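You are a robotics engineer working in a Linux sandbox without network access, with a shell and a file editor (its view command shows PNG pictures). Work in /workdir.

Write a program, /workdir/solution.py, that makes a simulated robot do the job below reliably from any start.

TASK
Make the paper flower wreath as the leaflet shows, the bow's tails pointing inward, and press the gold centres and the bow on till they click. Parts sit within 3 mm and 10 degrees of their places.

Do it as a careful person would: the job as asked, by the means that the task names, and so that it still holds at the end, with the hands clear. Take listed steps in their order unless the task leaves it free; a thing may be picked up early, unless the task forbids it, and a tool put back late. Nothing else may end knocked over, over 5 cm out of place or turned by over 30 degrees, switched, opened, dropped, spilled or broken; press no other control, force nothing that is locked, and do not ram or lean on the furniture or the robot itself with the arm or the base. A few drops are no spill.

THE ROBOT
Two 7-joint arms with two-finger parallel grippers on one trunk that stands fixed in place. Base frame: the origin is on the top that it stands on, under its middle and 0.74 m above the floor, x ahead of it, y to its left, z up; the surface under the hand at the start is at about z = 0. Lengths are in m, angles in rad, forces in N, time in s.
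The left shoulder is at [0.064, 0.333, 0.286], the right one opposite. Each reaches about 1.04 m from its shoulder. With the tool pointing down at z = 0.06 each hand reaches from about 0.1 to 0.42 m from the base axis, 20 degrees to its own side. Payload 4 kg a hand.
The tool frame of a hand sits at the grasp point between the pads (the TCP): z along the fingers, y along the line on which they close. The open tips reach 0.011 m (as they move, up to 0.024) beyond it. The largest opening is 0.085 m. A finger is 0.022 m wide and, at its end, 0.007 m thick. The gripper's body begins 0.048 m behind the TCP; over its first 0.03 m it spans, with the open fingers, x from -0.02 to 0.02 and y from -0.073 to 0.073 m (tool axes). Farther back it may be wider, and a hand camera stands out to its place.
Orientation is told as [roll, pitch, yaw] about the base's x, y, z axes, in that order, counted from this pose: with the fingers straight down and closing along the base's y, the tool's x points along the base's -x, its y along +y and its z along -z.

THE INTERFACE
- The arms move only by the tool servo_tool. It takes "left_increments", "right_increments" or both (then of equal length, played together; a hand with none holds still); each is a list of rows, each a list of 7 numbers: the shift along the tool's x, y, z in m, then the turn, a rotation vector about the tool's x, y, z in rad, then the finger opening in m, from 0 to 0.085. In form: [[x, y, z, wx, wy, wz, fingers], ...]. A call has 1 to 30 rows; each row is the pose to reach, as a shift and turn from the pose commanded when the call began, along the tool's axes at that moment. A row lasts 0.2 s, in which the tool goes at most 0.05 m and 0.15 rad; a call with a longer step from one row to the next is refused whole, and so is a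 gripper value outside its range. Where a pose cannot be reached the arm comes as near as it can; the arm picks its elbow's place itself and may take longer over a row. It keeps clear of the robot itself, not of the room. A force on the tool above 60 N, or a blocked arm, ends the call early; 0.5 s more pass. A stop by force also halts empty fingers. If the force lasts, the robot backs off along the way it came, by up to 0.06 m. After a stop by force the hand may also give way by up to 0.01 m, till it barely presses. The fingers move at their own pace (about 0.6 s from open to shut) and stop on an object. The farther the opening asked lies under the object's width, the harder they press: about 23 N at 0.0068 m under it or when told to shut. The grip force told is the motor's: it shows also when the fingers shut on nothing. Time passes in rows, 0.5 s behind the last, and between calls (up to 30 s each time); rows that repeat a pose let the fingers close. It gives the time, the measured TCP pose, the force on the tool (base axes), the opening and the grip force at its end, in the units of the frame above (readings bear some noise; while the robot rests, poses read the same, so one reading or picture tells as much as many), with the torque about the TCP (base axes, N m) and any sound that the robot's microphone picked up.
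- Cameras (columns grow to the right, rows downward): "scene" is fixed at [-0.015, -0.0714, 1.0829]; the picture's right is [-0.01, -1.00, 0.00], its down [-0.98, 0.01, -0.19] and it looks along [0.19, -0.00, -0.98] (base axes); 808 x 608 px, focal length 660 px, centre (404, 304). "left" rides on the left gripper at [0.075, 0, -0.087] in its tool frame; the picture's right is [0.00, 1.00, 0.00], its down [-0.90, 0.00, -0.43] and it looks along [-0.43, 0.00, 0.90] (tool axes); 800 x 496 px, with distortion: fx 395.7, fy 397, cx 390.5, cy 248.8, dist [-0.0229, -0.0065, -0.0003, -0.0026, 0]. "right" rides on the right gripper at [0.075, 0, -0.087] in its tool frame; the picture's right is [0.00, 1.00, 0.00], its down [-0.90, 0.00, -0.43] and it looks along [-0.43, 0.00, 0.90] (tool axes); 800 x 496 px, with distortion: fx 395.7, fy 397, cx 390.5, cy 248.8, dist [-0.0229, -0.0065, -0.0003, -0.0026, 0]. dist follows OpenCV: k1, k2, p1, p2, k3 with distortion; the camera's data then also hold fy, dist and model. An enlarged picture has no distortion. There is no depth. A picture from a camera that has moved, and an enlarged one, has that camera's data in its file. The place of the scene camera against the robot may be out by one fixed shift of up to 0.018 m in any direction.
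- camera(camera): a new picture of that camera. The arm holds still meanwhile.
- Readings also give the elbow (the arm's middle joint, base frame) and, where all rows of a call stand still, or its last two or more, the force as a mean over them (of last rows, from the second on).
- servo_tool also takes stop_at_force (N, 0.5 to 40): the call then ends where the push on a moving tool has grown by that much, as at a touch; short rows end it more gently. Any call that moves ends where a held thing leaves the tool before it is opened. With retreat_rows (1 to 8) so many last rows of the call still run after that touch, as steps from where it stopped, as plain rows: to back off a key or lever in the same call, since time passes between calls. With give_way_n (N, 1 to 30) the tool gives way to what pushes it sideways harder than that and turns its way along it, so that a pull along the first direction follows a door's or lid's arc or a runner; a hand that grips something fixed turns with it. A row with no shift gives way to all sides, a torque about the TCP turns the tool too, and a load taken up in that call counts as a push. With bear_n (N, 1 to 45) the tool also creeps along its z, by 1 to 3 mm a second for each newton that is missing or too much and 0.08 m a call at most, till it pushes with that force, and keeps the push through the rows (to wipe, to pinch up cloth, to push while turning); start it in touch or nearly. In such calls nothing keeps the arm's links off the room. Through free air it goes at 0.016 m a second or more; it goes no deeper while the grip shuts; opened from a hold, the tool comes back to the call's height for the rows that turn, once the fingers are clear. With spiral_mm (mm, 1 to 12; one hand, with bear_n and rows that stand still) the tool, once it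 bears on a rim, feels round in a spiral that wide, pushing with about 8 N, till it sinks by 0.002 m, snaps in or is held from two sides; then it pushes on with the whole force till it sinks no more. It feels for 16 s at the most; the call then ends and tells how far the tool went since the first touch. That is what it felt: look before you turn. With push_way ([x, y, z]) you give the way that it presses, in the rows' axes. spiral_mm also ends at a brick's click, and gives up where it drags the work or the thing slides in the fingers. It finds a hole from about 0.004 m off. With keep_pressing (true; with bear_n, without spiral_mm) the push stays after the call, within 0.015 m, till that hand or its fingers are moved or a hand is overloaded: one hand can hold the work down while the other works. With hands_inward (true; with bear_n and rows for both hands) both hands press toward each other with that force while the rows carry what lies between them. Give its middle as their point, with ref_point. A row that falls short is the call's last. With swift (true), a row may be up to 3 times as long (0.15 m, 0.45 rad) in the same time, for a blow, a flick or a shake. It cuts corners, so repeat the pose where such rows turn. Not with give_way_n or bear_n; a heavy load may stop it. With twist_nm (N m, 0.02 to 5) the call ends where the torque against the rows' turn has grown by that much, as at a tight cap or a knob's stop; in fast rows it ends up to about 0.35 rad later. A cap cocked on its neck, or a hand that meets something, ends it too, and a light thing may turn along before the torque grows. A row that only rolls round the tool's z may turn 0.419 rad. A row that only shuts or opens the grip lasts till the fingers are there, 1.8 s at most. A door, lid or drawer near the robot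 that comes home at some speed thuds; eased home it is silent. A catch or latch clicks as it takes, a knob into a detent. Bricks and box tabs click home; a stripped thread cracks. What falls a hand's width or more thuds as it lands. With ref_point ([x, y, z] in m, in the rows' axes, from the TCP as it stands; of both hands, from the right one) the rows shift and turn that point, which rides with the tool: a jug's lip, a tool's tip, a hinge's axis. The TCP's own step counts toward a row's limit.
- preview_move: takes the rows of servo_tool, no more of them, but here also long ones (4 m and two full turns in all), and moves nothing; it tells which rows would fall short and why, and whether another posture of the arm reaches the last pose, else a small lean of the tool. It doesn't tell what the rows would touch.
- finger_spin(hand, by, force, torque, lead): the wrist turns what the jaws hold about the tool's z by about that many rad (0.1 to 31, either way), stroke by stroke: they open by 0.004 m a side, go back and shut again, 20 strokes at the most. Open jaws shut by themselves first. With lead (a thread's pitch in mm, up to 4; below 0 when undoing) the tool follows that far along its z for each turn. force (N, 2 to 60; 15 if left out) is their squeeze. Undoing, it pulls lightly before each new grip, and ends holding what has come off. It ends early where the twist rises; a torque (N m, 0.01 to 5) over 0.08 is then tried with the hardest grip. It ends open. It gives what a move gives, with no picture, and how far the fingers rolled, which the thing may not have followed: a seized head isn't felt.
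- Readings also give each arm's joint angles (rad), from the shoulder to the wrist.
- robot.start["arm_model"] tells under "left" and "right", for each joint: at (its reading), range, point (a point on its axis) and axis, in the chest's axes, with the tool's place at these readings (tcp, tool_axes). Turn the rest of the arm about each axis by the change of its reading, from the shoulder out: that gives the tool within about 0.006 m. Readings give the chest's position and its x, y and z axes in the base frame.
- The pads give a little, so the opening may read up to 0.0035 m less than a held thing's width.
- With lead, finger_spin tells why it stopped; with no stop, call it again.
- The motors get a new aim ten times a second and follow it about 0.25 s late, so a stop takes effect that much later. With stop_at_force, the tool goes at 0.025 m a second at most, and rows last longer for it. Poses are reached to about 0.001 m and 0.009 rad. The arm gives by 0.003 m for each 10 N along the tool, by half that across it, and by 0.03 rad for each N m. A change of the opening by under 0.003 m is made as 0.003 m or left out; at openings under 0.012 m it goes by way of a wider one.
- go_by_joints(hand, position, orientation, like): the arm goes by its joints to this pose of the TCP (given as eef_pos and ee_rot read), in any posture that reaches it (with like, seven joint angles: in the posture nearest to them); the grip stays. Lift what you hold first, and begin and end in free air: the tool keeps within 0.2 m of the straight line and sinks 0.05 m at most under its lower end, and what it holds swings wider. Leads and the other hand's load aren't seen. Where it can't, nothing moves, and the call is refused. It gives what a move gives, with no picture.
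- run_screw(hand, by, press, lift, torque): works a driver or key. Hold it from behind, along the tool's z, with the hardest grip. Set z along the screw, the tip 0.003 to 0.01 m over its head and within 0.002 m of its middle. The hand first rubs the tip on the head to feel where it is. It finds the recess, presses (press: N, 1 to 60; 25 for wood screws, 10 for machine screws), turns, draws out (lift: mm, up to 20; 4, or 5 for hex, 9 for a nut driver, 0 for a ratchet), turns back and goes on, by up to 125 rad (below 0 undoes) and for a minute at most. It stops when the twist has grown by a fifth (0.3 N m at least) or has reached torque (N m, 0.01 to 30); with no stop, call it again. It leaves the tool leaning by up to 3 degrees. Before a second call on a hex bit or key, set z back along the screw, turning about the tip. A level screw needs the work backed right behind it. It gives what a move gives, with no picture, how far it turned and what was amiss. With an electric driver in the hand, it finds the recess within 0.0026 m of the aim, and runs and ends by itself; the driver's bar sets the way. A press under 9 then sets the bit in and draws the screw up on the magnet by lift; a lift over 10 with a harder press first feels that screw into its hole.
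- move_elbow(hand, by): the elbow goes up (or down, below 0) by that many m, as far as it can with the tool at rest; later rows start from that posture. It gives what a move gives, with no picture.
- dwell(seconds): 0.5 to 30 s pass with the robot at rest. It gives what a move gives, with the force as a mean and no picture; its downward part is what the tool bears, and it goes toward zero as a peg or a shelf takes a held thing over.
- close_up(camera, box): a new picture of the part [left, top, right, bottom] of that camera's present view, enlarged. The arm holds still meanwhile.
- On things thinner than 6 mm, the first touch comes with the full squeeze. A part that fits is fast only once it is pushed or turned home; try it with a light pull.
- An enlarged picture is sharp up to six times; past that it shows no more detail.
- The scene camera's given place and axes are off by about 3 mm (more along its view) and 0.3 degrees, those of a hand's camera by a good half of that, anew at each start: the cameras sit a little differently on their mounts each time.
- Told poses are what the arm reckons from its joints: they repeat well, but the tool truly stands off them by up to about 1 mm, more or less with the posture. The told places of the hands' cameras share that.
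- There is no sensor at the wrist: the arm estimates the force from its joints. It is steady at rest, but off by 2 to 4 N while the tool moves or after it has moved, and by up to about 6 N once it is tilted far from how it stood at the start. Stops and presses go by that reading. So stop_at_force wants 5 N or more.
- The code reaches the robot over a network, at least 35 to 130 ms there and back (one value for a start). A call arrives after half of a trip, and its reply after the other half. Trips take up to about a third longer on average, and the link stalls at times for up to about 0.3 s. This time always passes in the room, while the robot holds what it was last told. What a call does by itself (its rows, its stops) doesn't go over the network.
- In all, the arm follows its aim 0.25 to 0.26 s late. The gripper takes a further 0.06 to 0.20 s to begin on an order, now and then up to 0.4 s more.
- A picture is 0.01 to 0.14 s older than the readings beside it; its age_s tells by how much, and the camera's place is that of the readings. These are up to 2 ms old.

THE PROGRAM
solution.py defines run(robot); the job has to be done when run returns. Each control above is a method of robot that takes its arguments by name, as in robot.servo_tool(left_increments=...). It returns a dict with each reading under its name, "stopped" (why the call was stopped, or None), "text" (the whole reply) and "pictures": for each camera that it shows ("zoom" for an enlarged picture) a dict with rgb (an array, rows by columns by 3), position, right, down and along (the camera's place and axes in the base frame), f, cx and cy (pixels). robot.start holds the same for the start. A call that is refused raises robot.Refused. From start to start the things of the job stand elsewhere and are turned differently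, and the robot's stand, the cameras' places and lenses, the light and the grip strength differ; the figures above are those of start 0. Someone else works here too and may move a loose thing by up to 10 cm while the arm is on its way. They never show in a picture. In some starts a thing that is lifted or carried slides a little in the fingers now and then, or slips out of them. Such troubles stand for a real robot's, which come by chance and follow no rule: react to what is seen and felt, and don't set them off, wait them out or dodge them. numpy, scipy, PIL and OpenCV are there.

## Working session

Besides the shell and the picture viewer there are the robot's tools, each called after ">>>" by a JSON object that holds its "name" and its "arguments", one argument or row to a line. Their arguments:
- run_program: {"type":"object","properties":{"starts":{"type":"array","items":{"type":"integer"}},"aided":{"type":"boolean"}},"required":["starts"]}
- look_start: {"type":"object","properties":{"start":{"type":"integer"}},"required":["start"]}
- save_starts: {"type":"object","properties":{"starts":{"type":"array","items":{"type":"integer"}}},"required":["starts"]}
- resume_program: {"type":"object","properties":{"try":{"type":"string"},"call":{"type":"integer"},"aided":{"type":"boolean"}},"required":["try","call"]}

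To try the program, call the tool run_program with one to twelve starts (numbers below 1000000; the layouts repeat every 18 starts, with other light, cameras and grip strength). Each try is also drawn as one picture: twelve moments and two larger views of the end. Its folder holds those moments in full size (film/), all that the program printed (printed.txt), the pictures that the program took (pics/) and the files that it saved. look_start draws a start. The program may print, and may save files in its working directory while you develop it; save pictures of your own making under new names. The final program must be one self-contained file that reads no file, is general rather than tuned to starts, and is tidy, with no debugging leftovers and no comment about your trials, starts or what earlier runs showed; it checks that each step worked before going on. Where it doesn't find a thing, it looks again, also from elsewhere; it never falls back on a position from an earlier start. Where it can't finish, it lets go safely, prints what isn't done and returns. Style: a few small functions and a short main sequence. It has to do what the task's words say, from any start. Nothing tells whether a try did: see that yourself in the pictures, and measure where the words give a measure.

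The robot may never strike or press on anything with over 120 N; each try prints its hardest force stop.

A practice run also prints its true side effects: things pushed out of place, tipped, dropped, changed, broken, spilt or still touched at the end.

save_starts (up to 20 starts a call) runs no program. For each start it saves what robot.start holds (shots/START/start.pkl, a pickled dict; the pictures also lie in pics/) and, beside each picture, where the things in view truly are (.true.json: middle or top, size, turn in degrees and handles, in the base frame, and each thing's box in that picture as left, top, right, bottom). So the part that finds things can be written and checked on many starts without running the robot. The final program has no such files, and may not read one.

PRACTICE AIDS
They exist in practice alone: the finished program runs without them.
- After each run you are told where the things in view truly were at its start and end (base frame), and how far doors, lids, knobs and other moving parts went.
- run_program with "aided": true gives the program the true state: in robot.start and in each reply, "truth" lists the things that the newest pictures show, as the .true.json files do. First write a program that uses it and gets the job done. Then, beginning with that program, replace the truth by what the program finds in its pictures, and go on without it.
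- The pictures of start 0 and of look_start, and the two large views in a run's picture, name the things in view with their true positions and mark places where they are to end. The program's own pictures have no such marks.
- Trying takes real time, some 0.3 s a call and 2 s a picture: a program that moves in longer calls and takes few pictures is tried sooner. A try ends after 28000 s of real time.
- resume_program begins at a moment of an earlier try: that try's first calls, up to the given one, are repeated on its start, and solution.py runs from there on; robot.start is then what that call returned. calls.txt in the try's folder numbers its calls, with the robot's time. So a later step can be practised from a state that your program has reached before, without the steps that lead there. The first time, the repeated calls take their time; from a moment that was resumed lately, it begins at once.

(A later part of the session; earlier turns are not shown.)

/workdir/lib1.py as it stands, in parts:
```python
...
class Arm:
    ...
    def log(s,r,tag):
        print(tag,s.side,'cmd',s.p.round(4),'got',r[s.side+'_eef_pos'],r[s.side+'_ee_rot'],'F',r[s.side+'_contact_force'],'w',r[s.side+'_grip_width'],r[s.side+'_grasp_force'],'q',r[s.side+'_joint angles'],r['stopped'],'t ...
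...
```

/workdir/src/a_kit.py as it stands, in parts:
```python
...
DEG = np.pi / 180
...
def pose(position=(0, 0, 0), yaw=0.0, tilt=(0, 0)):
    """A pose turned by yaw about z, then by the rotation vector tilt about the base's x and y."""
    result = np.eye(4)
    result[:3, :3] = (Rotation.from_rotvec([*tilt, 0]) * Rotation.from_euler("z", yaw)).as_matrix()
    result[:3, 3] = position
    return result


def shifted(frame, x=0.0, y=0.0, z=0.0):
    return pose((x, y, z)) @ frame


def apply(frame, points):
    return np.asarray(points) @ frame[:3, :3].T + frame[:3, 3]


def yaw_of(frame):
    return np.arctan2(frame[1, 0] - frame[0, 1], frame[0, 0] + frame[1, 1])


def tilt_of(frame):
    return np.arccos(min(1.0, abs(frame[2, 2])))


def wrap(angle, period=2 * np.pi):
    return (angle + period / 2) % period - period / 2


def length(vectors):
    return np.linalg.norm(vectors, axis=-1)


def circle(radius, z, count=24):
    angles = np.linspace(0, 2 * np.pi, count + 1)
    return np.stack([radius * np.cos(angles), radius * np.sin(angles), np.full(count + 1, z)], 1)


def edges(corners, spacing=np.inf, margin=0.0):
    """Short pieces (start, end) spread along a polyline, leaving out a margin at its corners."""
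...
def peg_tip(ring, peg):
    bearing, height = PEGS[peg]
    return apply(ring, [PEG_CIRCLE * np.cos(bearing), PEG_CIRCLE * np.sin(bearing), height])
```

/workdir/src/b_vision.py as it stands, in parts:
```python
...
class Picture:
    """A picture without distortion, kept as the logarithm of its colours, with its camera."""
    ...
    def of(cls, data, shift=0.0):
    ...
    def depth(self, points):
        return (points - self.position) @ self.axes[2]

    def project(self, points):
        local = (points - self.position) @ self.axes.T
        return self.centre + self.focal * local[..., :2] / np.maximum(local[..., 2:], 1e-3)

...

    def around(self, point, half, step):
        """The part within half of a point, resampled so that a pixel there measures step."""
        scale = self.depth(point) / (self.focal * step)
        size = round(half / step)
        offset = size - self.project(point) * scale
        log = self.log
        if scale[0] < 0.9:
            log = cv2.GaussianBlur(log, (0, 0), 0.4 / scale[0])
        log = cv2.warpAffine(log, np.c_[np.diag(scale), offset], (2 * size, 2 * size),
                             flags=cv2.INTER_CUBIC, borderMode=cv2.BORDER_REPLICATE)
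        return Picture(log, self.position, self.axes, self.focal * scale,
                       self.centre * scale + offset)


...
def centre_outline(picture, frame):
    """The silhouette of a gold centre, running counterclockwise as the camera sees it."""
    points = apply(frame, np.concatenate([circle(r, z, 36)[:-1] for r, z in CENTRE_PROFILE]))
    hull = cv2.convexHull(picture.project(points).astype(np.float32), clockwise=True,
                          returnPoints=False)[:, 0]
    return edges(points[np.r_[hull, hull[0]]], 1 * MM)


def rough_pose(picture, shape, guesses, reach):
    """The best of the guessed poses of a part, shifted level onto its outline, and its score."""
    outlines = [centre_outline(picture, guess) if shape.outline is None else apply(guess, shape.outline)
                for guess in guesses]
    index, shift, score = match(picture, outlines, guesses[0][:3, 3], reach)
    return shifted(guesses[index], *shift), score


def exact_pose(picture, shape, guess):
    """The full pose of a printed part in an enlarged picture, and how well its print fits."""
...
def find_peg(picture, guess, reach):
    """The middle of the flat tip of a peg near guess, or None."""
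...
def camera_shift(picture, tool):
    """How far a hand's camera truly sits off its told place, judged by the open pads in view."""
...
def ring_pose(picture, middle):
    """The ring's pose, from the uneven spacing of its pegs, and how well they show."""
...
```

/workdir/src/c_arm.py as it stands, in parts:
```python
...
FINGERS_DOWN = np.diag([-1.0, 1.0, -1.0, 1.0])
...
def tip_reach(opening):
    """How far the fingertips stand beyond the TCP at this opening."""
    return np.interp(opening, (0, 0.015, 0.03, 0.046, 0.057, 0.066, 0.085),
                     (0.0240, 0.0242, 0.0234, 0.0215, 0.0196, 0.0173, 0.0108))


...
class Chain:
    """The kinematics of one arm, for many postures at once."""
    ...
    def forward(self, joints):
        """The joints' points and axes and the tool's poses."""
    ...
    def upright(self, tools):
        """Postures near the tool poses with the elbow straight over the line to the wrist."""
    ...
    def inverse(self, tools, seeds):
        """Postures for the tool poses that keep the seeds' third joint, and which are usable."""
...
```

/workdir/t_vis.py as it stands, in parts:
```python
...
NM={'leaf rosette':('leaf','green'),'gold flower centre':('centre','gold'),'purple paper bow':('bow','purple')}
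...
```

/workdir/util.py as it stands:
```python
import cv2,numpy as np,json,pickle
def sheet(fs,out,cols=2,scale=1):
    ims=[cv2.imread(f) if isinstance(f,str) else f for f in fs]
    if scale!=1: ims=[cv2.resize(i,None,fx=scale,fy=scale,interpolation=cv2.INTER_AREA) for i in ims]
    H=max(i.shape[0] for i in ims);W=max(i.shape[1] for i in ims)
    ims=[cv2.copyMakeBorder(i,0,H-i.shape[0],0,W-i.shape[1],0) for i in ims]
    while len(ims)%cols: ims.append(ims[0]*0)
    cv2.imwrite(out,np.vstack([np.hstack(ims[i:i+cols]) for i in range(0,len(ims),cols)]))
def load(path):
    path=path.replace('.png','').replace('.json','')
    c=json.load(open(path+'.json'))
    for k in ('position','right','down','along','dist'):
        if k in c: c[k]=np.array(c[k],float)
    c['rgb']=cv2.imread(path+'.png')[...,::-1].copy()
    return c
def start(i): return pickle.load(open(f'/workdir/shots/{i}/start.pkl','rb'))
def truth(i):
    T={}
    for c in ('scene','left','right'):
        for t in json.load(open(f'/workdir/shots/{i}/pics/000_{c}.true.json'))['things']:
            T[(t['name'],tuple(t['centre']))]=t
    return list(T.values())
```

```bash
cd /workdir && cat e3.py; ls runs; python -c "
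from util import *
s=start(0)
for k,v in s.items():
    if k not in ('pictures','arm_model'): print(k, repr(v)[:400])
print(s['arm_model']['left'])
for t in truth(0): print(t)
"; tail -30 runs/006*/printed.txt | cut -c1-400
```

```text
import time
def views(A,P,half,yaws,tag):
    P=np.array(P)
    for yaw in yaws:
        R=down(yaw)
        A.jump(P*[1,1,0]+[0,0,0.06],R)
        for dy,dx in ((-0.03,0),(0.03,0),(0,-0.045)):
            A.go(P*[1,1,0]+R@[dx,dy,-0.042],hold=3)
            c=A.last_cam=A.shot() if False else None
            cam=dict(position=A.p+R@[0.075,0,-0.087],right=R@[0,1,0],down=R@[-0.9021,0,-0.4315],along=R@[-0.4315,0,0.9021],f=395.7,cx=390.5,cy=248.8)
            A.zoom(cam,P,half); print('VIEW',tag)
def run(robot):
    L=Arm(robot,'left'); R=Arm(robot,'right')
    R.jump([0.38,-0.3,0.15],down(-0.5))
    views(R,[0.4,-0.31,0.004],0.03,(-0.5,-1.8),'large')
    views(R,[0.464,-0.419,0.004],0.034,(-0.7,-2.0),'leaf')
    views(R,[0.334,-0.485,0.006],0.036,(-0.9,-2.2),'bow')
    R.jump([0.45,-0.55,0.05],down(-1.2))
    for g in (0.085,0.066,0.056,0.046,0.03,0.015,0.0):
        R.go([0.45,-0.55,0.03],g=g,hold=4)
        R.go([0.45,-0.55,0.005],step=0.001,stop_at_force=5)
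        print(robot.dwell(seconds=0.5)['text'].split('right_eef_pos')[1].split('right_joint')[0].replace('\n',' '))
    R.go([0.45,-0.55,0.06],g=0.07)
    yaw=np.radians(165-240)
    R.jump([0.464,-0.419,0.05],down(yaw))
    R.go([0.464,-0.419,0.0225],g=0.062,hold=3)
    for g in (0.054,0.051,0.048,0.045):
        R.go(g=g,hold=4)
    R.go([0.464,-0.419,0.06]); c=R.shot(); R.zoom(c,[0.464,-0.419,0.042],0.034)
    L.jump([0.4,0.15,0.15],down(0.5))
    views(L,[0.332,0.19,0.004],0.022,(0.3,1.6),'small')
    views(L,[0.301,0.056,0.006],0.012,(0,1.3),'gold')
002_start1
003_start1
004_start1
005_start1
006_start1
stopped None
text 'time_s: 0.0\nleft_eef_pos: [0.4529, -0.079, 0.3084]\nleft_ee_rot: [0.0, 0.0, 0.002]\nleft_contact_force: [0.0, 0.0, 0.0]\nleft_ft_torque: [0.0, 0.0, 0.0]\nleft_grip_width: 0.0852\nleft_grasp_force: 0.0\nleft_joint angles: [0.881, 0.644, 0.173, 0.942, -0.103, 1.562, 2.4]\nleft_elbow: [0.226, 0.1379, 0.6221]\nright_eef_pos: [0.456, -0.5987, 0.2502]\nright_ee_rot: [-0.001, 0.0, 0.002]\nright_contact
time_s 0.0
left_eef_pos [0.4529, -0.079, 0.3084]
left_ee_rot [0.0, 0.0, 0.002]
left_contact_force [0.0, 0.0, 0.0]
left_ft_torque [0.0, 0.0, 0.0]
left_grip_width 0.0852
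left_grasp_force 0.0
left_joint angles [0.881, 0.644, 0.173, 0.942, -0.103, 1.562, 2.4]
left_elbow [0.226, 0.1379, 0.6221]
right_eef_pos [0.456, -0.5987, 0.2502]
right_ee_rot [-0.001, 0.0, 0.002]
right_contact_force [0.0, 0.0, 0.0]
right_ft_torque [0.0, 0.0, 0.0]
right_grip_width 0.0852
right_grasp_force 0.1
right_joint angles [-0.337, 0.459, 0.403, 1.478, -0.183, 1.241, -2.379]
right_elbow [0.2358, -0.3979, 0.6619]
chest position [0.0002, 0.0001, 0.2857]
chest axes [[1.0, 0.0004, 0.0], [-0.0004, 1.0, 0.0], [0.0, 0.0, 1.0]]
{'at': [0.88122, 0.64438, 0.17331, 0.94318, -0.1035, 1.56137, 2.39983], 'range': [[-3.05433, 3.05433], [-2.19911, 2.19911], [-3.05433, 3.05433], [0.03491, 2.53073], [-3.05433, 3.05433], [-2.04204, 2.04204], [-3.05433, 3.05433]], 'point': [[0.06, 0.33, -0.1283], [0.0641, 0.3334, 0.0], [0.1495, 0.24, 0.1682], [0.2256, 0.1378, 0.3357], [0.375, -0.0076, 0.3331], [0.4531, -0.0793, 0.3321], [0.453, -0.0794, 0.1646]], 'axis': [[0.0, 0.0, -1.0], [0.7715, 0.6362, 0.0], [0.3822, -0.4635, 0.7994], [0.6723, 0.733, 0.1036], [0.7376, -0.6752, -0.0096], [0.6752, 0.7376, 0.0002], [0.0001, 0.0002, -1.0]], 'slides': [False, False, False, False, False, False, False], 'tcp': [0.453, -0.0793, 0.0226], 'tool_axes': [[-1.0, -0.0005, -0.0001], [-0.0005, 1.0, 0.0002], [0.0001, 0.0002, -1.0]]}
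{'name': 'wreath ring', 'centre': [0.314, -0.079, 0.012], 'size': [0.19, 0.19, 0.024], 'yaw': 179.0, 'tilt': 0, 'foot_top_z': [0.0, 0.025]}
{'name': 'leaf rosette', 'centre': [0.195, 0.174, 0.005], 'size': [0.057, 0.051, 0.009], 'yaw': 9.0, 'tilt': 0, 'foot_top_z': [0.0, 0.009]}
{'name': 'large white flower', 'centre': [0.265, -0.426, 0.004], 'size': [0.048, 0.045, 0.008], 'yaw': 17.0, 'tilt': 0, 'foot_top_z': [0.0, 0.008]}
{'name': 'small white flower', 'centre': [0.12, 0.1, 0.003], 'size': [0.033, 0.031, 0.006], 'yaw': 106.0, 'tilt': 0, 'foot_top_z': [0.0, 0.006]}
{'name': 'leaf rosette', 'centre': [0.131, -0.099, 0.005], 'size': [0.057, 0.051, 0.009], 'yaw': 125.0, 'tilt': 0, 'foot_top_z': [0.0, 0.009]}
{'name': 'large red flower', 'centre': [0.397, -0.293, 0.004], 'size': [0.048, 0.045, 0.008], 'yaw': -167.0, 'tilt': 0, 'foot_top_z': [0.0, 0.008], 'box': [741, 56, 803, 123]}
{'name': 'small red flower', 'centre': [0.337, -0.494, 0.003], 'size': [0.033, 0.031, 0.006], 'yaw': -157.0, 'tilt': 0, 'foot_top_z': [0.0, 0.006], 'box': [513, -24, 559, 21]}
{'name': 'leaf rosette', 'centre': [0.385, 0.172, 0.005], 'size': [0.057, 0.051, 0.009], 'yaw': 138.0, 'tilt': 0, 'foot_top_z': [0.0, 0.009]}
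{'name': 'large blue flower', 'centre': [0.36, -0.388, 0.004], 'size': [0.048, 0.045, 0.008], 'yaw': 150.0, 'tilt': 0, 'foot_top_z': [0.0, 0.008], 'box': [639, -2, 705, 69]}
{'name': 'small blue flower', 'centre': [0.103, 0.003, 0.003], 'size': [0.033, 0.031, 0.006], 'yaw': -93.0, 'tilt': 0, 'foot_top_z': [0.0, 0.006]}
{'name': 'gold flower centre', 'centre': [0.255, -0.206, 0.006], 'size': [0.012, 0.012, 0.013], 'yaw': 89.0, 'tilt': 0, 'foot_top_z': [0.0, 0.013]}
{'name': 'gold flower centre', 'centre': [0.16, 0.012, 0.006], 'size': [0.012, 0.012, 0.013], 'yaw': 146.0, 'tilt': 0, 'foot_top_z': [0.0, 0.013]}
{'name': 'gold flower centre', 'centre': [0.308, -0.252, 0.006], 'size': [0.012, 0.012, 0.013], 'yaw': 145.0, 'tilt': 0, 'foot_top_z': [0.0, 0.013]}
{'name': 'purple paper bow', 'centre': [0.133, -0.242, 0.006], 'size': [0.058, 0.042, 0.012], 'yaw': -108.0, 'tilt': 0, 'foot_top_z': [0.0, 0.013]}
{'name': 'wreath leaflet', 'centre': [0.58, -0.145, 0.133], 'size': [0.42, 0.193, 0.265], 'yaw': -94.0, 'tilt': 0, 'foot_top_z': [0.0, 0.265], 'box': [607, 175, 811, 453]}
{'name': 'blue snowflake t-shirt', 'centre': [0.376, -0.796, 0.024], 'corners': [[0.282, -0.819, 0.011], [0.362, -0.891, 0.04], [0.507, -0.821, 0.004], [0.359, -0.674, 0.002]], 'top_z': 0.07, 'own_corners': [[0.353, -0.781, 0.002], [0.298, -0.754, 0.003], [0.314, -0.738, 0.004], [0.444, -0.819, 0.001]], 'lies_open': 0.26, 'neck': [0.342, -0.681, 0.002], 'box': [-39, -25, 290, 219]}
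go left cmd [0.3409 0.1613 0.042 ] got [0.3401, 0.1617, 0.0419] [0.0, 0.0, 0.297] F [-0.2, 0.1, 0.9] w 0.085 0.1 q [0.552, 0.543, 0.021, 2.244, -0.03, 0.356, 2.339] None t 121.1
VIEW small
go left cmd [0.3231 0.2187 0.042 ] got [0.3231, 0.2185, 0.0418] [0.0, 0.0, 0.297] F [0.3, -0.6, 1.1] w 0.085 0.1 q [0.389, 0.503, -0.009, 2.372, 0.017, 0.267, 2.431] None t 122.8
VIEW small
go left cmd [0.375  0.2033 0.042 ] got [0.3747, 0.2034, 0.0417] [0.0, 0.0, 0.297] F [-0.9, 0.3, 0.9] w 0.085 0.0 q [0.384, 0.555, 0.007, 2.204, -0.01, 0.38, 2.477] None t 124.5
VIEW small
ik [0.4709 0.4677 0.     2.295  0.0001 0.3791 1.0704] [ True]
jump left cmd [0.332 0.19  0.06 ] got [0.332, 0.1896, 0.06] [0.0, -0.004, 1.599] F [0.2, 1.3, 0.6] w 0.085 0.1 q [0.478, 0.468, 0.005, 2.293, 0.0, 0.382, 1.068] None t 129.5
go left cmd [0.362  0.1909 0.042 ] got [0.3615, 0.1912, 0.0421] [0.0, -0.004, 1.599] F [-0.9, 0.9, 0.7] w 0.085 0.2 q [0.429, 0.548, -0.002, 2.225, 0.009, 0.372, 1.103] None t 130.8
VIEW small
go left cmd [0.302  0.1891 0.042 ] got [0.302, 0.1897, 0.0424] [0.0, -0.004, 1.599] F [0.3, 0.2, 1.0] w 0.085 0.0 q [0.527, 0.496, 0.005, 2.388, 0.002, 0.26, 1.019] None t 132.6
VIEW small
go left cmd [0.3307 0.235  0.042 ] got [0.3305, 0.2352, 0.0422] [0.0, -0.004, 1.599] F [-1.4, 0.4, 0.5] w 0.085 0.1 q [0.318, 0.503, -0.024, 2.365, 0.052, 0.276, 1.154] None t 134.3
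VIEW small
ik [0.8455 0.5408 0.     2.1095 0.0001 0.4914 2.2958] [ True]
jump left cmd [0.301 0.056 0.06 ] got [0.3007, 0.0558, 0.0596] [0.0, -0.002, -0.002] F [0.0, 0.7, 0.7] w 0.085 0.1 q [0.853, 0.541, 0.009, 2.11, -0.005, 0.49, 2.302] None t 138.4
go left cmd [0.301 0.026 0.042] got [0.301, 0.0261, 0.0418] [0.0, -0.002, 0.0] F [0.9, 1.4, 1.5] w 0.085 0.0 q [0.92, 0.613, 0.03, 2.047, -0.033, 0.482, 2.276] None t 139.8
VIEW gold
go left cmd [0.301 0.086 0.042] got [0.3008, 0.086, 0.0417] [0.0, -0.002, 0.0] F [-0.7, -0.4, 1.7] w 0.085 0.1 q [0.791, 0.56, 0.002, 2.194, 0.0, 0.387, 2.353] None t 141.6
VIEW gold
go left cmd [0.346 0.056 0.042] got [0.3462, 0.0558, 0.0422] [0.0, -0.002, 0.0] F [-0.8, 1.2, 1.3] w 0.085 0.0 q [0.771, 0.621, 0.012, 2.019, -0.012, 0.499, 2.393] None t 143.3
VIEW gold
ik [0.8457 0.5409 0.     2.1094 0.0001 0.4915 0.9957] [ True]
jump left cmd [0.301 0.056 0.06 ] got [0.301, 0.0557, 0.0598] [0.002, -0.004, 1.304] F [0.6, 1.3, 0.8] w 0.085 0.0 q [0.834, 0.543, -0.019, 2.107, 0.024, 0.496, 0.967] None t 148.3
go left cmd [0.3299 0.048  0.042 ] got [0.3298, 0.0478, 0.0419] [0.002, -0.004, 1.304] F [-1.8, 1.2, 1.6] w 0.085 0.1 q [0.789, 0.618, -0.024, 2.033, 0.033, 0.492, 1.0] None t 149.7
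VIEW gold
go left cmd [0.2721 0.064  0.042 ] got [0.2721, 0.0641, 0.0421] [0.002, -0.004, 1.304] F [-0.2, 0.8, -0.8] w 0.085 0.0 q [0.881, 0.559, -0.019, 2.197, 0.031, 0.387, 0.911] None t 151.4
VIEW gold
go left cmd [0.313  0.0994 0.042 ] got [0.3127, 0.0998, 0.0418] [0.002, -0.004, 1.304] F [0.9, -0.3, 1.0] w 0.085 0.1 q [0.705, 0.562, -0.042, 2.192, 0.065, 0.391, 1.037] None t 153.1
VIEW gold
```

View /workdir/start0/pics/000_scene.png

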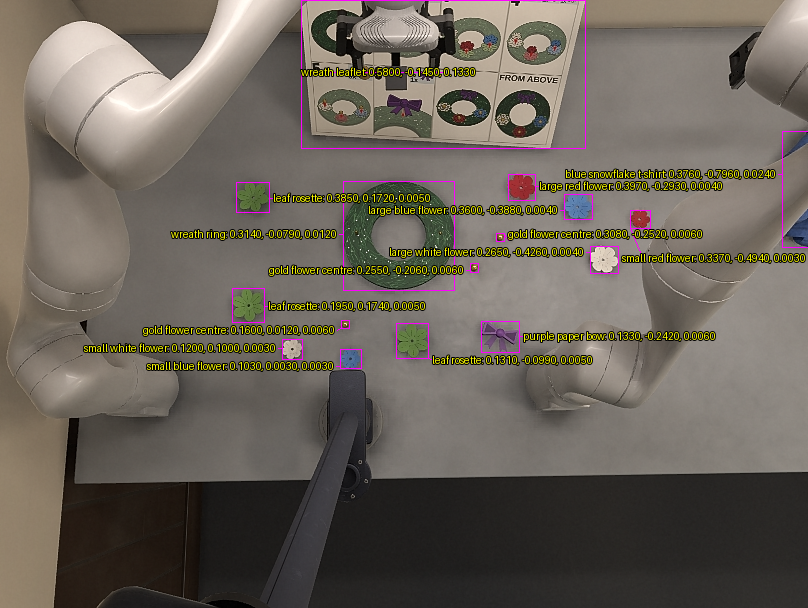

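```bash
cd /workdir && cat > lay.py <<'E'
from t_vis import *
ims=[]
for i in range(18):
    s=start(i);T=truth(i)
    im=np.full((300,420,3),235,np.uint8)
    def px(p): return (int(210-p[1]*280),int(250-p[0]*280))
    for k in ('left','right'):
        c=Chain(s,k);cv2.circle(im,px(c.shoulder),13,(90,90,90),-1)
        cv2.circle(im,px(c.shoulder),70,(190,190,190),1);cv2.circle(im,px(c.shoulder),200,(190,190,190),1)
        cv2.drawMarker(im,px(s[k+'_eef_pos']),(0,0,0),0,8)
    cv2.circle(im,px((0,0)),14,(40,40,40),-1)
    n=0
    for t in T:
        p=t['centre']
        if t['name'] in NM:
            n+=1
            sh,c=NM[t['name']];col={'green':(0,160,0),'gold':(0,190,220),'purple':(160,0,160),'red':(0,0,220),'blue':(220,100,0),'white':(150,150,150)}[c]
            cv2.circle(im,px(p),max(3,int(SHAPES[sh].radius*280)),col,-1)
            if sh=='bow':
                y=np.radians(t['yaw']-90);cv2.line(im,px(p),px(np.array(p[:2])+0.06*np.array([np.cos(y),np.sin(y)])),col,1)
        elif 'ring' in t['name']:
            cv2.circle(im,px(p),20,(0,80,0),13);y=np.radians(t['yaw']+90)
        elif 'leaflet' in t['name']:
            y=np.radians(t['yaw']+90);F=pose([*p[:2],0],y)
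            cv2.polylines(im,[np.array([px(q) for q in apply(F,[[-.0965,-.21,0],[-.0965,.21,0],[.0965,.21,0],[.0965,-.21,0]])])],True,(0,0,0))
        else:
            cv2.circle(im,px(p),int(max(t.get('size',[0.2])[:2])*140),(0,120,255),1);cv2.putText(im,t['name'][:14],px(p),0,0.3,(0,0,0))
    cv2.putText(im,f'{i} n={n}',(5,15),0,0.5,(0,0,0));cv2.rectangle(im,(0,0),(419,299),0)
    ims.append(im)
sheet(ims,'v/lay.png',4)
E
python lay.py
```

```text
(no output)
```

View /workdir/v/lay.png

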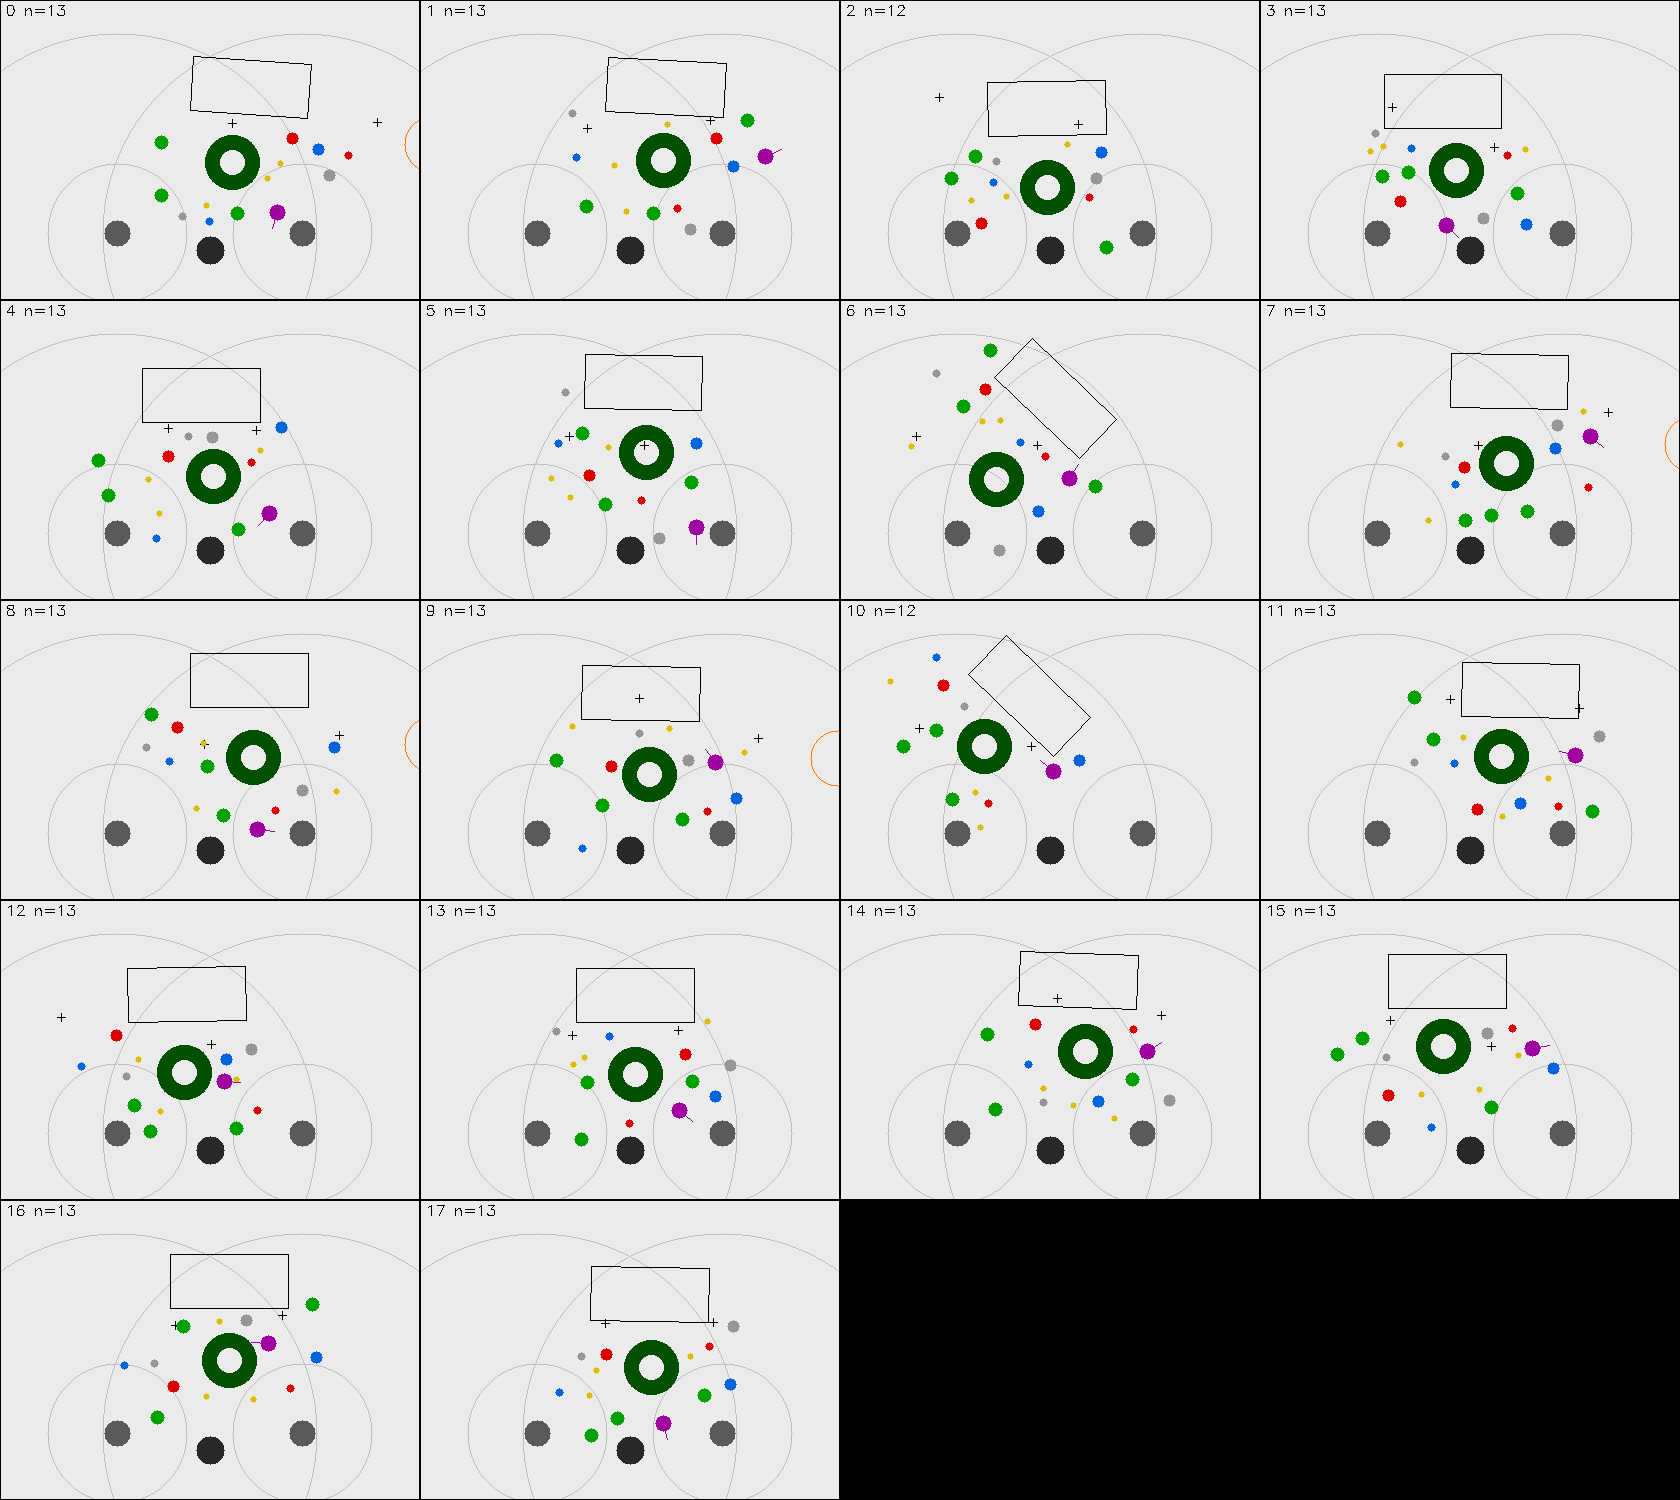

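```bash
cd /workdir && cat >> src/c_arm.py <<'E'
class Arm:
    """One arm with its hand and camera, and its latest readings."""

    def __init__(self, robot, side):
        self.robot, self.side, self.chain = robot, side, Chain(robot.start, side)
        self.read(robot.start)
        self.opening = WIDE_OPEN
        self.lens = Picture.of(robot.start["pictures"][side])
        self.lens_shift = camera_shift(self.lens, self.tool)
        self.lens_tool = self.tool

    def read(self, reply):
        self.tool = pose(reply[f"{self.side}_eef_pos"])
        self.tool[:3, :3] = Rotation.from_euler("xyz", reply[f"{self.side}_ee_rot"]).as_matrix()
        self.tool = self.tool @ FINGERS_DOWN
        self.joints = np.array(reply[f"{self.side}_joint angles"])
        self.width = reply[f"{self.side}_grip_width"]
        self.force = np.array(reply[f"{self.side}_contact_force"])
        return reply

    def spheres(self):
        return np.concatenate([self.chain.spheres(self.joints[None], self.width)[0], self.chain.column])

    def swing(self, joints):
        """Goes to a posture along the straight line in the joints."""
        tool = self.chain.forward(joints[None])[2][0]
        angles = Rotation.from_matrix((tool @ FINGERS_DOWN)[:3, :3]).as_euler("xyz")
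        return self.read(self.robot.go_by_joints(hand=self.side, position=tool[:3, 3].tolist(),
                                                 orientation=angles.tolist(), like=joints.tolist()))

    def servo(self, rows, **options):
        rows = [[*map(float, row), float(self.opening)] for row in rows]
        return self.read(self.robot.servo_tool(**{f"{self.side}_increments": rows}, **options))

    def move(self, target, step=0.02, **options):
        """Moves the tool straight to a pose nearby, by at most step in a row, and lets it settle."""
        change = np.linalg.inv(self.tool) @ target
        row = np.r_[change[:3, 3], Rotation.from_matrix(change[:3, :3]).as_rotvec()]
        count = int(np.clip(np.ceil(max(length(row[:3]) / step, length(row[3:]) / 0.1)), 1, 28))
        return self.servo([row * min(1, k / count) for k in range(1, count + 3)], **options)

    def grip(self, opening):
        self.opening = min(opening, WIDE_OPEN)
        return self.servo(np.zeros((3, 6)))

    def look(self, point=None, half=None):
        """A picture from the hand; with a point, an enlarged one of what lies within half of it."""
        if point is None:
            data = self.read(self.robot.camera(camera=self.side))["pictures"][self.side]
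        else:
            as_at_start = apply(self.lens_tool @ np.linalg.inv(self.tool), point)
            box = self.lens.box(as_at_start, half)
            data = self.read(self.robot.close_up(camera=self.side, box=box))["pictures"]["zoom"]
        if self.lens_shift is None and point is None and self.width > WIDE_OPEN - 0.5 * MM:
            self.lens_shift = camera_shift(Picture.of(data), self.tool)
        return Picture.of(data, 0 if self.lens_shift is None else self.tool[:3, :3] @ self.lens_shift)
E
sed -i 's/^UPPER_ARM, FOREARM, HAND = .*/&\nWIDE_OPEN = 0.085/' src/c_arm.py
python - <<'E'
p='/workdir/src/b_vision.py'
s=open(p).read()
s=s.replace('''    def around(self, point, half, step):''','''    def box(self, point, half):
        """The pixels' box, of the picture's own proportions, that holds what is within half of point."""
        size = np.array(self.log.shape[1::-1])
        span = size * np.clip(2 * half * self.focal[1] / self.depth(point) / size[1], 1 / 6, 1)
        corner = np.clip(self.project(point) - span / 2, 0, size - span)
        return [int(value) for value in (*corner, *(corner + span))]

    def around(self, point, half, step):''')
open(p,'w').write(s)
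E
cat > dev.py <<'E'
# ---- development overlay
np.set_printoptions(precision=4,suppress=True,linewidth=220)
import time as _time
_N=[0]
def fmt(T): return f"({T[0,3]*1e3:.1f},{T[1,3]*1e3:.1f},{T[2,3]*1e3:.1f}) yaw {yaw_of(T)/DEG:.1f} tilt {tilt_of(T)/DEG:.1f}"
def draw(name,picture,lines,point,half,step=0.15*MM):
    v=picture.around(point,half,step); im=np.clip(np.exp(v.log)-8,0,255).astype(np.uint8)[...,::-1].copy()
    for a in v.project(lines[:,0]): cv2.circle(im,tuple(np.round(a*16).astype(int).tolist()),16,(0,255,255),-1,cv2.LINE_AA,4)
    _N[0]+=1; cv2.imwrite(f'd{_N[0]:03d}_{name}.jpg',im)
_read=Arm.read
_calls=[0]
def _logged(self,reply):
    r=_read(self,reply)
    extra={k:v for k,v in reply.items() if not k.startswith(('left','right','chest')) and k not in ('text','pictures','time_s','arm_model','truth') and v is not None}
    print(f"   t{reply['time_s']:.1f} {self.side[0]} {fmt(self.tool@FINGERS_DOWN)} w {self.width*1e3:.1f} g {reply[self.side+'_grasp_force']} F {self.force} q {self.joints.round(2)} {'PIC ' if reply.get('pictures') else ''}{extra or ''}")
    return r
Arm.read=_logged
E
cat > e4.py <<'E'
def jump(arm,T):
    q,ok=arm.chain.inverse(T[None],arm.chain.upright(T[None])); print('ik',q[0],ok)
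    arm.swing(q[0])
def grasp_of(shape,k):
    return pose((0,0,shape.grip_height+tip_reach(shape.width-0.002)),k)@FINGERS_DOWN
def pick(arm,kind,colour,xy,yaw,turn):
    shape=SHAPES[kind]; P=pose((*xy,0),yaw*DEG); G=grasp_of(shape,turn*DEG)
    arm.grip(shape.width+0.012)
    jump(arm,shifted(P@G,z=0.045))
    pic=arm.look()
    gs=[pose((*xy,0),a) for a in np.arange(0,shape.period,3*DEG)] if shape.period else [P]
    t=_time.time();Q,sc=rough_pose(pic,shape,gs,0.012); print('rough',kind,fmt(Q),sc,_time.time()-t)
    if shape.period: Q=pose(Q[:3,3],yaw*DEG+wrap(yaw_of(Q)-yaw*DEG,shape.period))
    draw('rough',pic,centre_outline(pic,Q) if shape.outline is None else apply(Q,shape.outline),Q[:3,3],0.04)
    z=arm.look(Q[:3,3],shape.radius+0.008)
    if shape.marks is not None:
        E,sh=exact_pose(z,shape,Q); print('exact',fmt(E),sh); draw('exact',z,apply(E,shape.marks),E[:3,3],0.04)
    else:
        E,sc=rough_pose(z,shape,[Q],0.004); print('zoom',fmt(E),sc); draw('exact',z,centre_outline(z,E),E[:3,3],0.012,0.05*MM)
    arm.move(shifted(Q@G,z=0.016)); arm.move(Q@G,0.004,stop_at_force=6)
    arm.grip(shape.width-0.0035 if kind in('leaf','large','small') else shape.width-0.007)
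    H=np.linalg.inv(arm.tool)@Q
    arm.move(shifted(arm.tool,z=0.045),0.01)
    return H
def inhand(arm,shape,H):
    Q=arm.tool@H; z=arm.look(Q[:3,3]+[0,0,0.005],shape.radius+0.006)
    if shape.marks is not None:
        gs=[Q@pose(yaw=a*DEG) for a in range(-12,13,3)]
        Q,sc=rough_pose(z,shape,gs,0.005); E,sh=exact_pose(z,shape,Q); draw('hand',z,apply(E,shape.marks),E[:3,3],0.04)
    else:
        E,sc=rough_pose(z,shape,[Q],0.004); sh=0; draw('hand',z,centre_outline(z,E),E[:3,3],0.012,0.05*MM)
    H2=np.linalg.inv(arm.tool)@E; print('inhand',fmt(FINGERS_DOWN@H),'->',fmt(FINGERS_DOWN@H2),sc,sh); return H2
def place(arm,kind,peg,ring,H,toolyaw):
    shape=SHAPES[kind]; tip=peg_tip(ring,peg)
    want=yaw_of(ring)+shape.yaw
    y=toolyaw*DEG+yaw_of(FINGERS_DOWN@H)
    if shape.period: y=y+wrap(want-y,shape.period)
    T=pose(tip+[0,0,0.018],y)@np.linalg.inv(H)
    jump(arm,T@pose((-0.045,0,0)))
    z=arm.look(tip,0.012); p=find_peg(z,tip,0.006); print('peg',tip,p)
    draw('peg',z,edges(circle(1*MM,0,20))+(tip if p is None else p),tip,0.012,0.05*MM)
    if p is not None: tip=p
    H=inhand(arm,shape,H); iH=np.linalg.inv(H)
    arm.move(pose(tip+[0,0,0.018],y)@iH)
    arm.move(pose(tip+[0,0,0.003],y)@iH,0.006);print('part',fmt(arm.tool@H))
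    arm.move(pose(tip+[0,0,0.001],y)@iH,0.006);print('part',fmt(arm.tool@H))
    if kind in('centre','bow'):
        arm.move(pose((*tip[:2],shape.seat-0.002),y)@iH,0.001,stop_at_force=6);print('part',fmt(arm.tool@H))
        inhand(arm,shape,H)
        for k in range(8):
            r=arm.servo([[0,0,0.001,0,0,0]]*4);print('part',fmt(arm.tool@H)); print([l for l in r['text'].split('\n') if not l.startswith(('left','right','chest'))])
            if 'click' in r['text'] or arm.force[2]>32: break
        inhand(arm,shape,H)
    else:
        arm.move(pose((*tip[:2],shape.seat+shape.release),y)@iH,0.002,stop_at_force=5);print('part',fmt(arm.tool@H))
        inhand(arm,shape,H)
    arm.grip(shape.width+0.008)
    arm.move(shifted(arm.tool,z=0.035),0.01)
    print('after'); Q=pose((*tip[:2],shape.seat),y); E=arm.tool@inhand(arm,shape,np.linalg.inv(arm.tool)@Q); print('want',fmt(Q),'is',fmt(E))
def run(robot):
    L,R=Arm(robot,'left'),Arm(robot,'right'); print(L.lens_shift,R.lens_shift)
    mid=np.array([RINGXY[0],RINGXY[1],0])
    jump(R,pose(mid+[0,0,0.17],0.3)@FINGERS_DOWN)
    pic=R.look(); ring,sc=ring_pose(pic,mid); print('ring',fmt(ring),sc)
    draw('ring',pic,np.concatenate([edges(circle(2*MM,0,8))+peg_tip(ring,p) for p in PEGS]),mid,0.11,0.4*MM)
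    for kind,colour,xy,yaw,turn,peg,toolyaw in JOB:
        H=pick(R,kind,colour,xy,yaw,turn); place(R,kind,peg,ring,H,toolyaw)
    jump(R,pose(mid+[0,0,0.17],0.3)@FINGERS_DOWN); R.look()
E
python -c "
from util import *
for t in truth(1): print(t['name'],t['centre'],t.get('yaw'))
s=start(1);print(s['left_eef_pos'],s['right_eef_pos'])"
```

```text
wreath ring [0.32, -0.12, 0.012] -90.0
leaf rosette [0.131, -0.085, 0.005] 100.0
large white flower [0.075, -0.217, 0.004] -104.0
small white flower [0.486, 0.204, 0.003] 7.0
leaf rosette [0.464, -0.419, 0.005] 165.0
large red flower [0.4, -0.31, 0.004] 144.0
small red flower [0.149, -0.169, 0.003] 157.0
leaf rosette [0.155, 0.157, 0.005] -29.0
large blue flower [0.3, -0.37, 0.004] -88.0
small blue flower [0.332, 0.19, 0.003] -18.0
gold flower centre [0.137, 0.012, 0.006] -137.0
gold flower centre [0.301, 0.056, 0.006] 156.0
gold flower centre [0.449, -0.133, 0.006] 77.0
purple paper bow [0.334, -0.485, 0.006] 23.0
wreath leaflet [0.58, -0.129, 0.133] -93.0
[0.4342, 0.151, 0.289] [0.4621, -0.2866, 0.2752]
```

```bash
cd /workdir && python - <<'E'
s=open('e4.py').read()
i=s.index("    for kind,colour,xy,yaw,turn,peg,toolyaw in JOB")
s=s[:i]+'''    def via(a,x,y,yaw): jump(a,pose((x,y,0.08),yaw*DEG)@FINGERS_DOWN)
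    via(R,0.35,-0.38,-60)
    H=pick(R,'leaf','green',(0.464,-0.419),165,-240); via(R,0.35,-0.38,-60); place(R,'leaf','red',ring,H,-30)
    H=pick(R,'large','red',(0.4,-0.31),144,-180); place(R,'large','red',ring,H,-60)
    via(R,0.36,-0.48,100)
    via(L,0.33,0.05,60)
    H=pick(L,'small','red',(0.149,-0.169),157,-60); place(L,'small','red',ring,H,30)
    H=pick(L,'centre','gold',(0.301,0.056),0,30); place(L,'centre','red',ring,H,30)
    via(L,0.33,0.15,60)
    H=pick(R,'bow','purple',(0.331,-0.4776),23,90); via(R,0.35,-0.3,-30); place(R,'bow','bow',ring,H,0)
    jump(R,pose(mid+[0,0,0.17],-0.1)@FINGERS_DOWN); R.look()
RINGXY=(0.32,-0.12)
'''
s=s.replace("0.17],0.3)","0.17],-0.1)")
open('e4.py','w').write(s)
E
cat src/a_kit.py src/b_vision.py src/c_arm.py dev.py e4.py > solution.py; python -c "import solution"
```

```text
(no output)
```

>>> {"name": "run_program", "arguments": {
  "starts": [1]
}}

```text
start 1: the program crashed; ended at 5 s after 2 calls; force stops 0; side effects: none; picture: runs/007_start1/film.png
truly, at the start (base frame, m): wreath ring middle [0.32, -0.12, 0.012], turned -90.0 degrees; leaf rosette middle [0.131, -0.085, 0.005], turned 100.0 degrees; large white flower middle [0.075, -0.217, 0.004], turned -104.0 degrees; small white flower middle [0.486, 0.204, 0.003], turned 7.0 degrees; leaf rosette middle [0.464, -0.419, 0.005], turned 165.0 degrees; large red flower middle [0.4, -0.31, 0.004], turned 144.0 degrees; small red flower middle [0.149, -0.169, 0.003], turned 157.0 degrees; leaf rosette middle [0.155, 0.157, 0.005], turned -29.0 degrees; large blue flower middle [0.3, -0.37, 0.004], turned -88.0 degrees; small blue flower middle [0.332, 0.19, 0.003], turned -18.0 degrees; gold flower centre middle [0.137, 0.012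, 0.006], turned -137.0 degrees; gold flower centre middle [0.301, 0.056, 0.006], turned 156.0 degrees; gold flower centre middle [0.449, -0.133, 0.006], turned 77.0 degrees; purple paper bow middle [0.334, -0.485, 0.006], turned 23.0 degrees; wreath leaflet middle [0.58, -0.129, 0.133], turned -93.0 degrees
truly, at the end (base frame, m): wreath ring middle [0.32, -0.12, 0.012], turned -90.0 degrees; leaf rosette middle [0.131, -0.085, 0.005], turned 100.0 degrees; large white flower middle [0.075, -0.217, 0.004], turned -104.0 degrees; small white flower middle [0.486, 0.204, 0.003], turned 7.0 degrees; leaf rosette middle [0.464, -0.419, 0.005], turned 165.0 degrees; large red flower middle [0.4, -0.31, 0.004], turned 144.0 degrees; small red flower middle [0.149, -0.169, 0.003], turned 157.0 degrees; leaf rosette middle [0.155, 0.157, 0.005], turned -29.0 degrees; large blue flower middle [0.3, -0.37, 0.004], turned -88.0 degrees; small blue flower middle [0.332, 0.19, 0.003], turned -18.0 degrees; gold flower centre middle [0.137, 0.012, 0.006], turned -137.0 degrees; gold flower centre middle [0.301, 0.056, 0.006], turned 156.0 degrees; gold flower centre middle [0.449, -0.133, 0.006], turned 77.0 degrees; purple paper bow middle [0.334, -0.485, 0.006], turned 23.0 degrees; wreath leaflet middle [0.58, -0.129, 0.133], turned -93.0 degrees
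   t0.0 l (434.2,151.0,289.0) yaw 0.1 tilt 0.0 w 85.0 g 0.0 F [0. 0. 0.] q [-0.04  0.35 -0.66  1.58  0.22  1.29  2.48] PIC 
   t0.0 r (462.1,-286.6,275.2) yaw 0.0 tilt 0.0 w 85.0 g 0.1 F [0. 0. 0.] q [-0.74  0.7  -1.49  1.63  0.7   1.47  2.33] PIC 
[-0.      0.0013  0.0001] [ 0.0016 -0.0001  0.    ]
ik [0.6752 0.2498 0.     2.0705 0.0001 0.8214 2.3663] [ True]
   t4.7 r (319.9,-120.1,169.8) yaw -5.8 tilt 0.0 w 85.0 g 0.1 F [ 1.6 -0.7 -1.1] q [ 0.68  0.25  0.    2.07 -0.    0.82  2.37] 
Traceback (most recent call last):
  File "solution.py", line 696, in run
    pic=R.look(); ring,sc=ring_pose(pic,mid); print('ring',fmt(ring),sc)
  File "solution.py", line 608, in look
    data = self.read(self.robot.camera(camera=self.side))["pictures"][self.side]
           ~~~~~~~~~^^^^^^^^^^^^^^^^^^^^^^^^^^^^^^^^^^^^^
  File "solution.py", line 628, in _logged
    r=_read(self,reply)
  File "solution.py", line 572, in read
    self.tool = pose(reply[f"{self.side}_eef_pos"])
                     ~~~~~^^^^^^^^^^^^^^^^^^^^^^^^
KeyError: 'right_eef_pos'
```

```bash
cd /workdir && sed -i 's/data = self.read(self.robot.camera(camera=self.side))\["pictures"\]/data = self.robot.camera(camera=self.side)["pictures"]/; s/data = self.read(self.robot.close_up(camera=self.side, box=box))\["pictures"\]/data = self.robot.close_up(camera=self.side, box=box)["pictures"]/' src/c_arm.py && cat src/a_kit.py src/b_vision.py src/c_arm.py dev.py e4.py > solution.py; python -c "import solution"
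```

```text
(no output)
```

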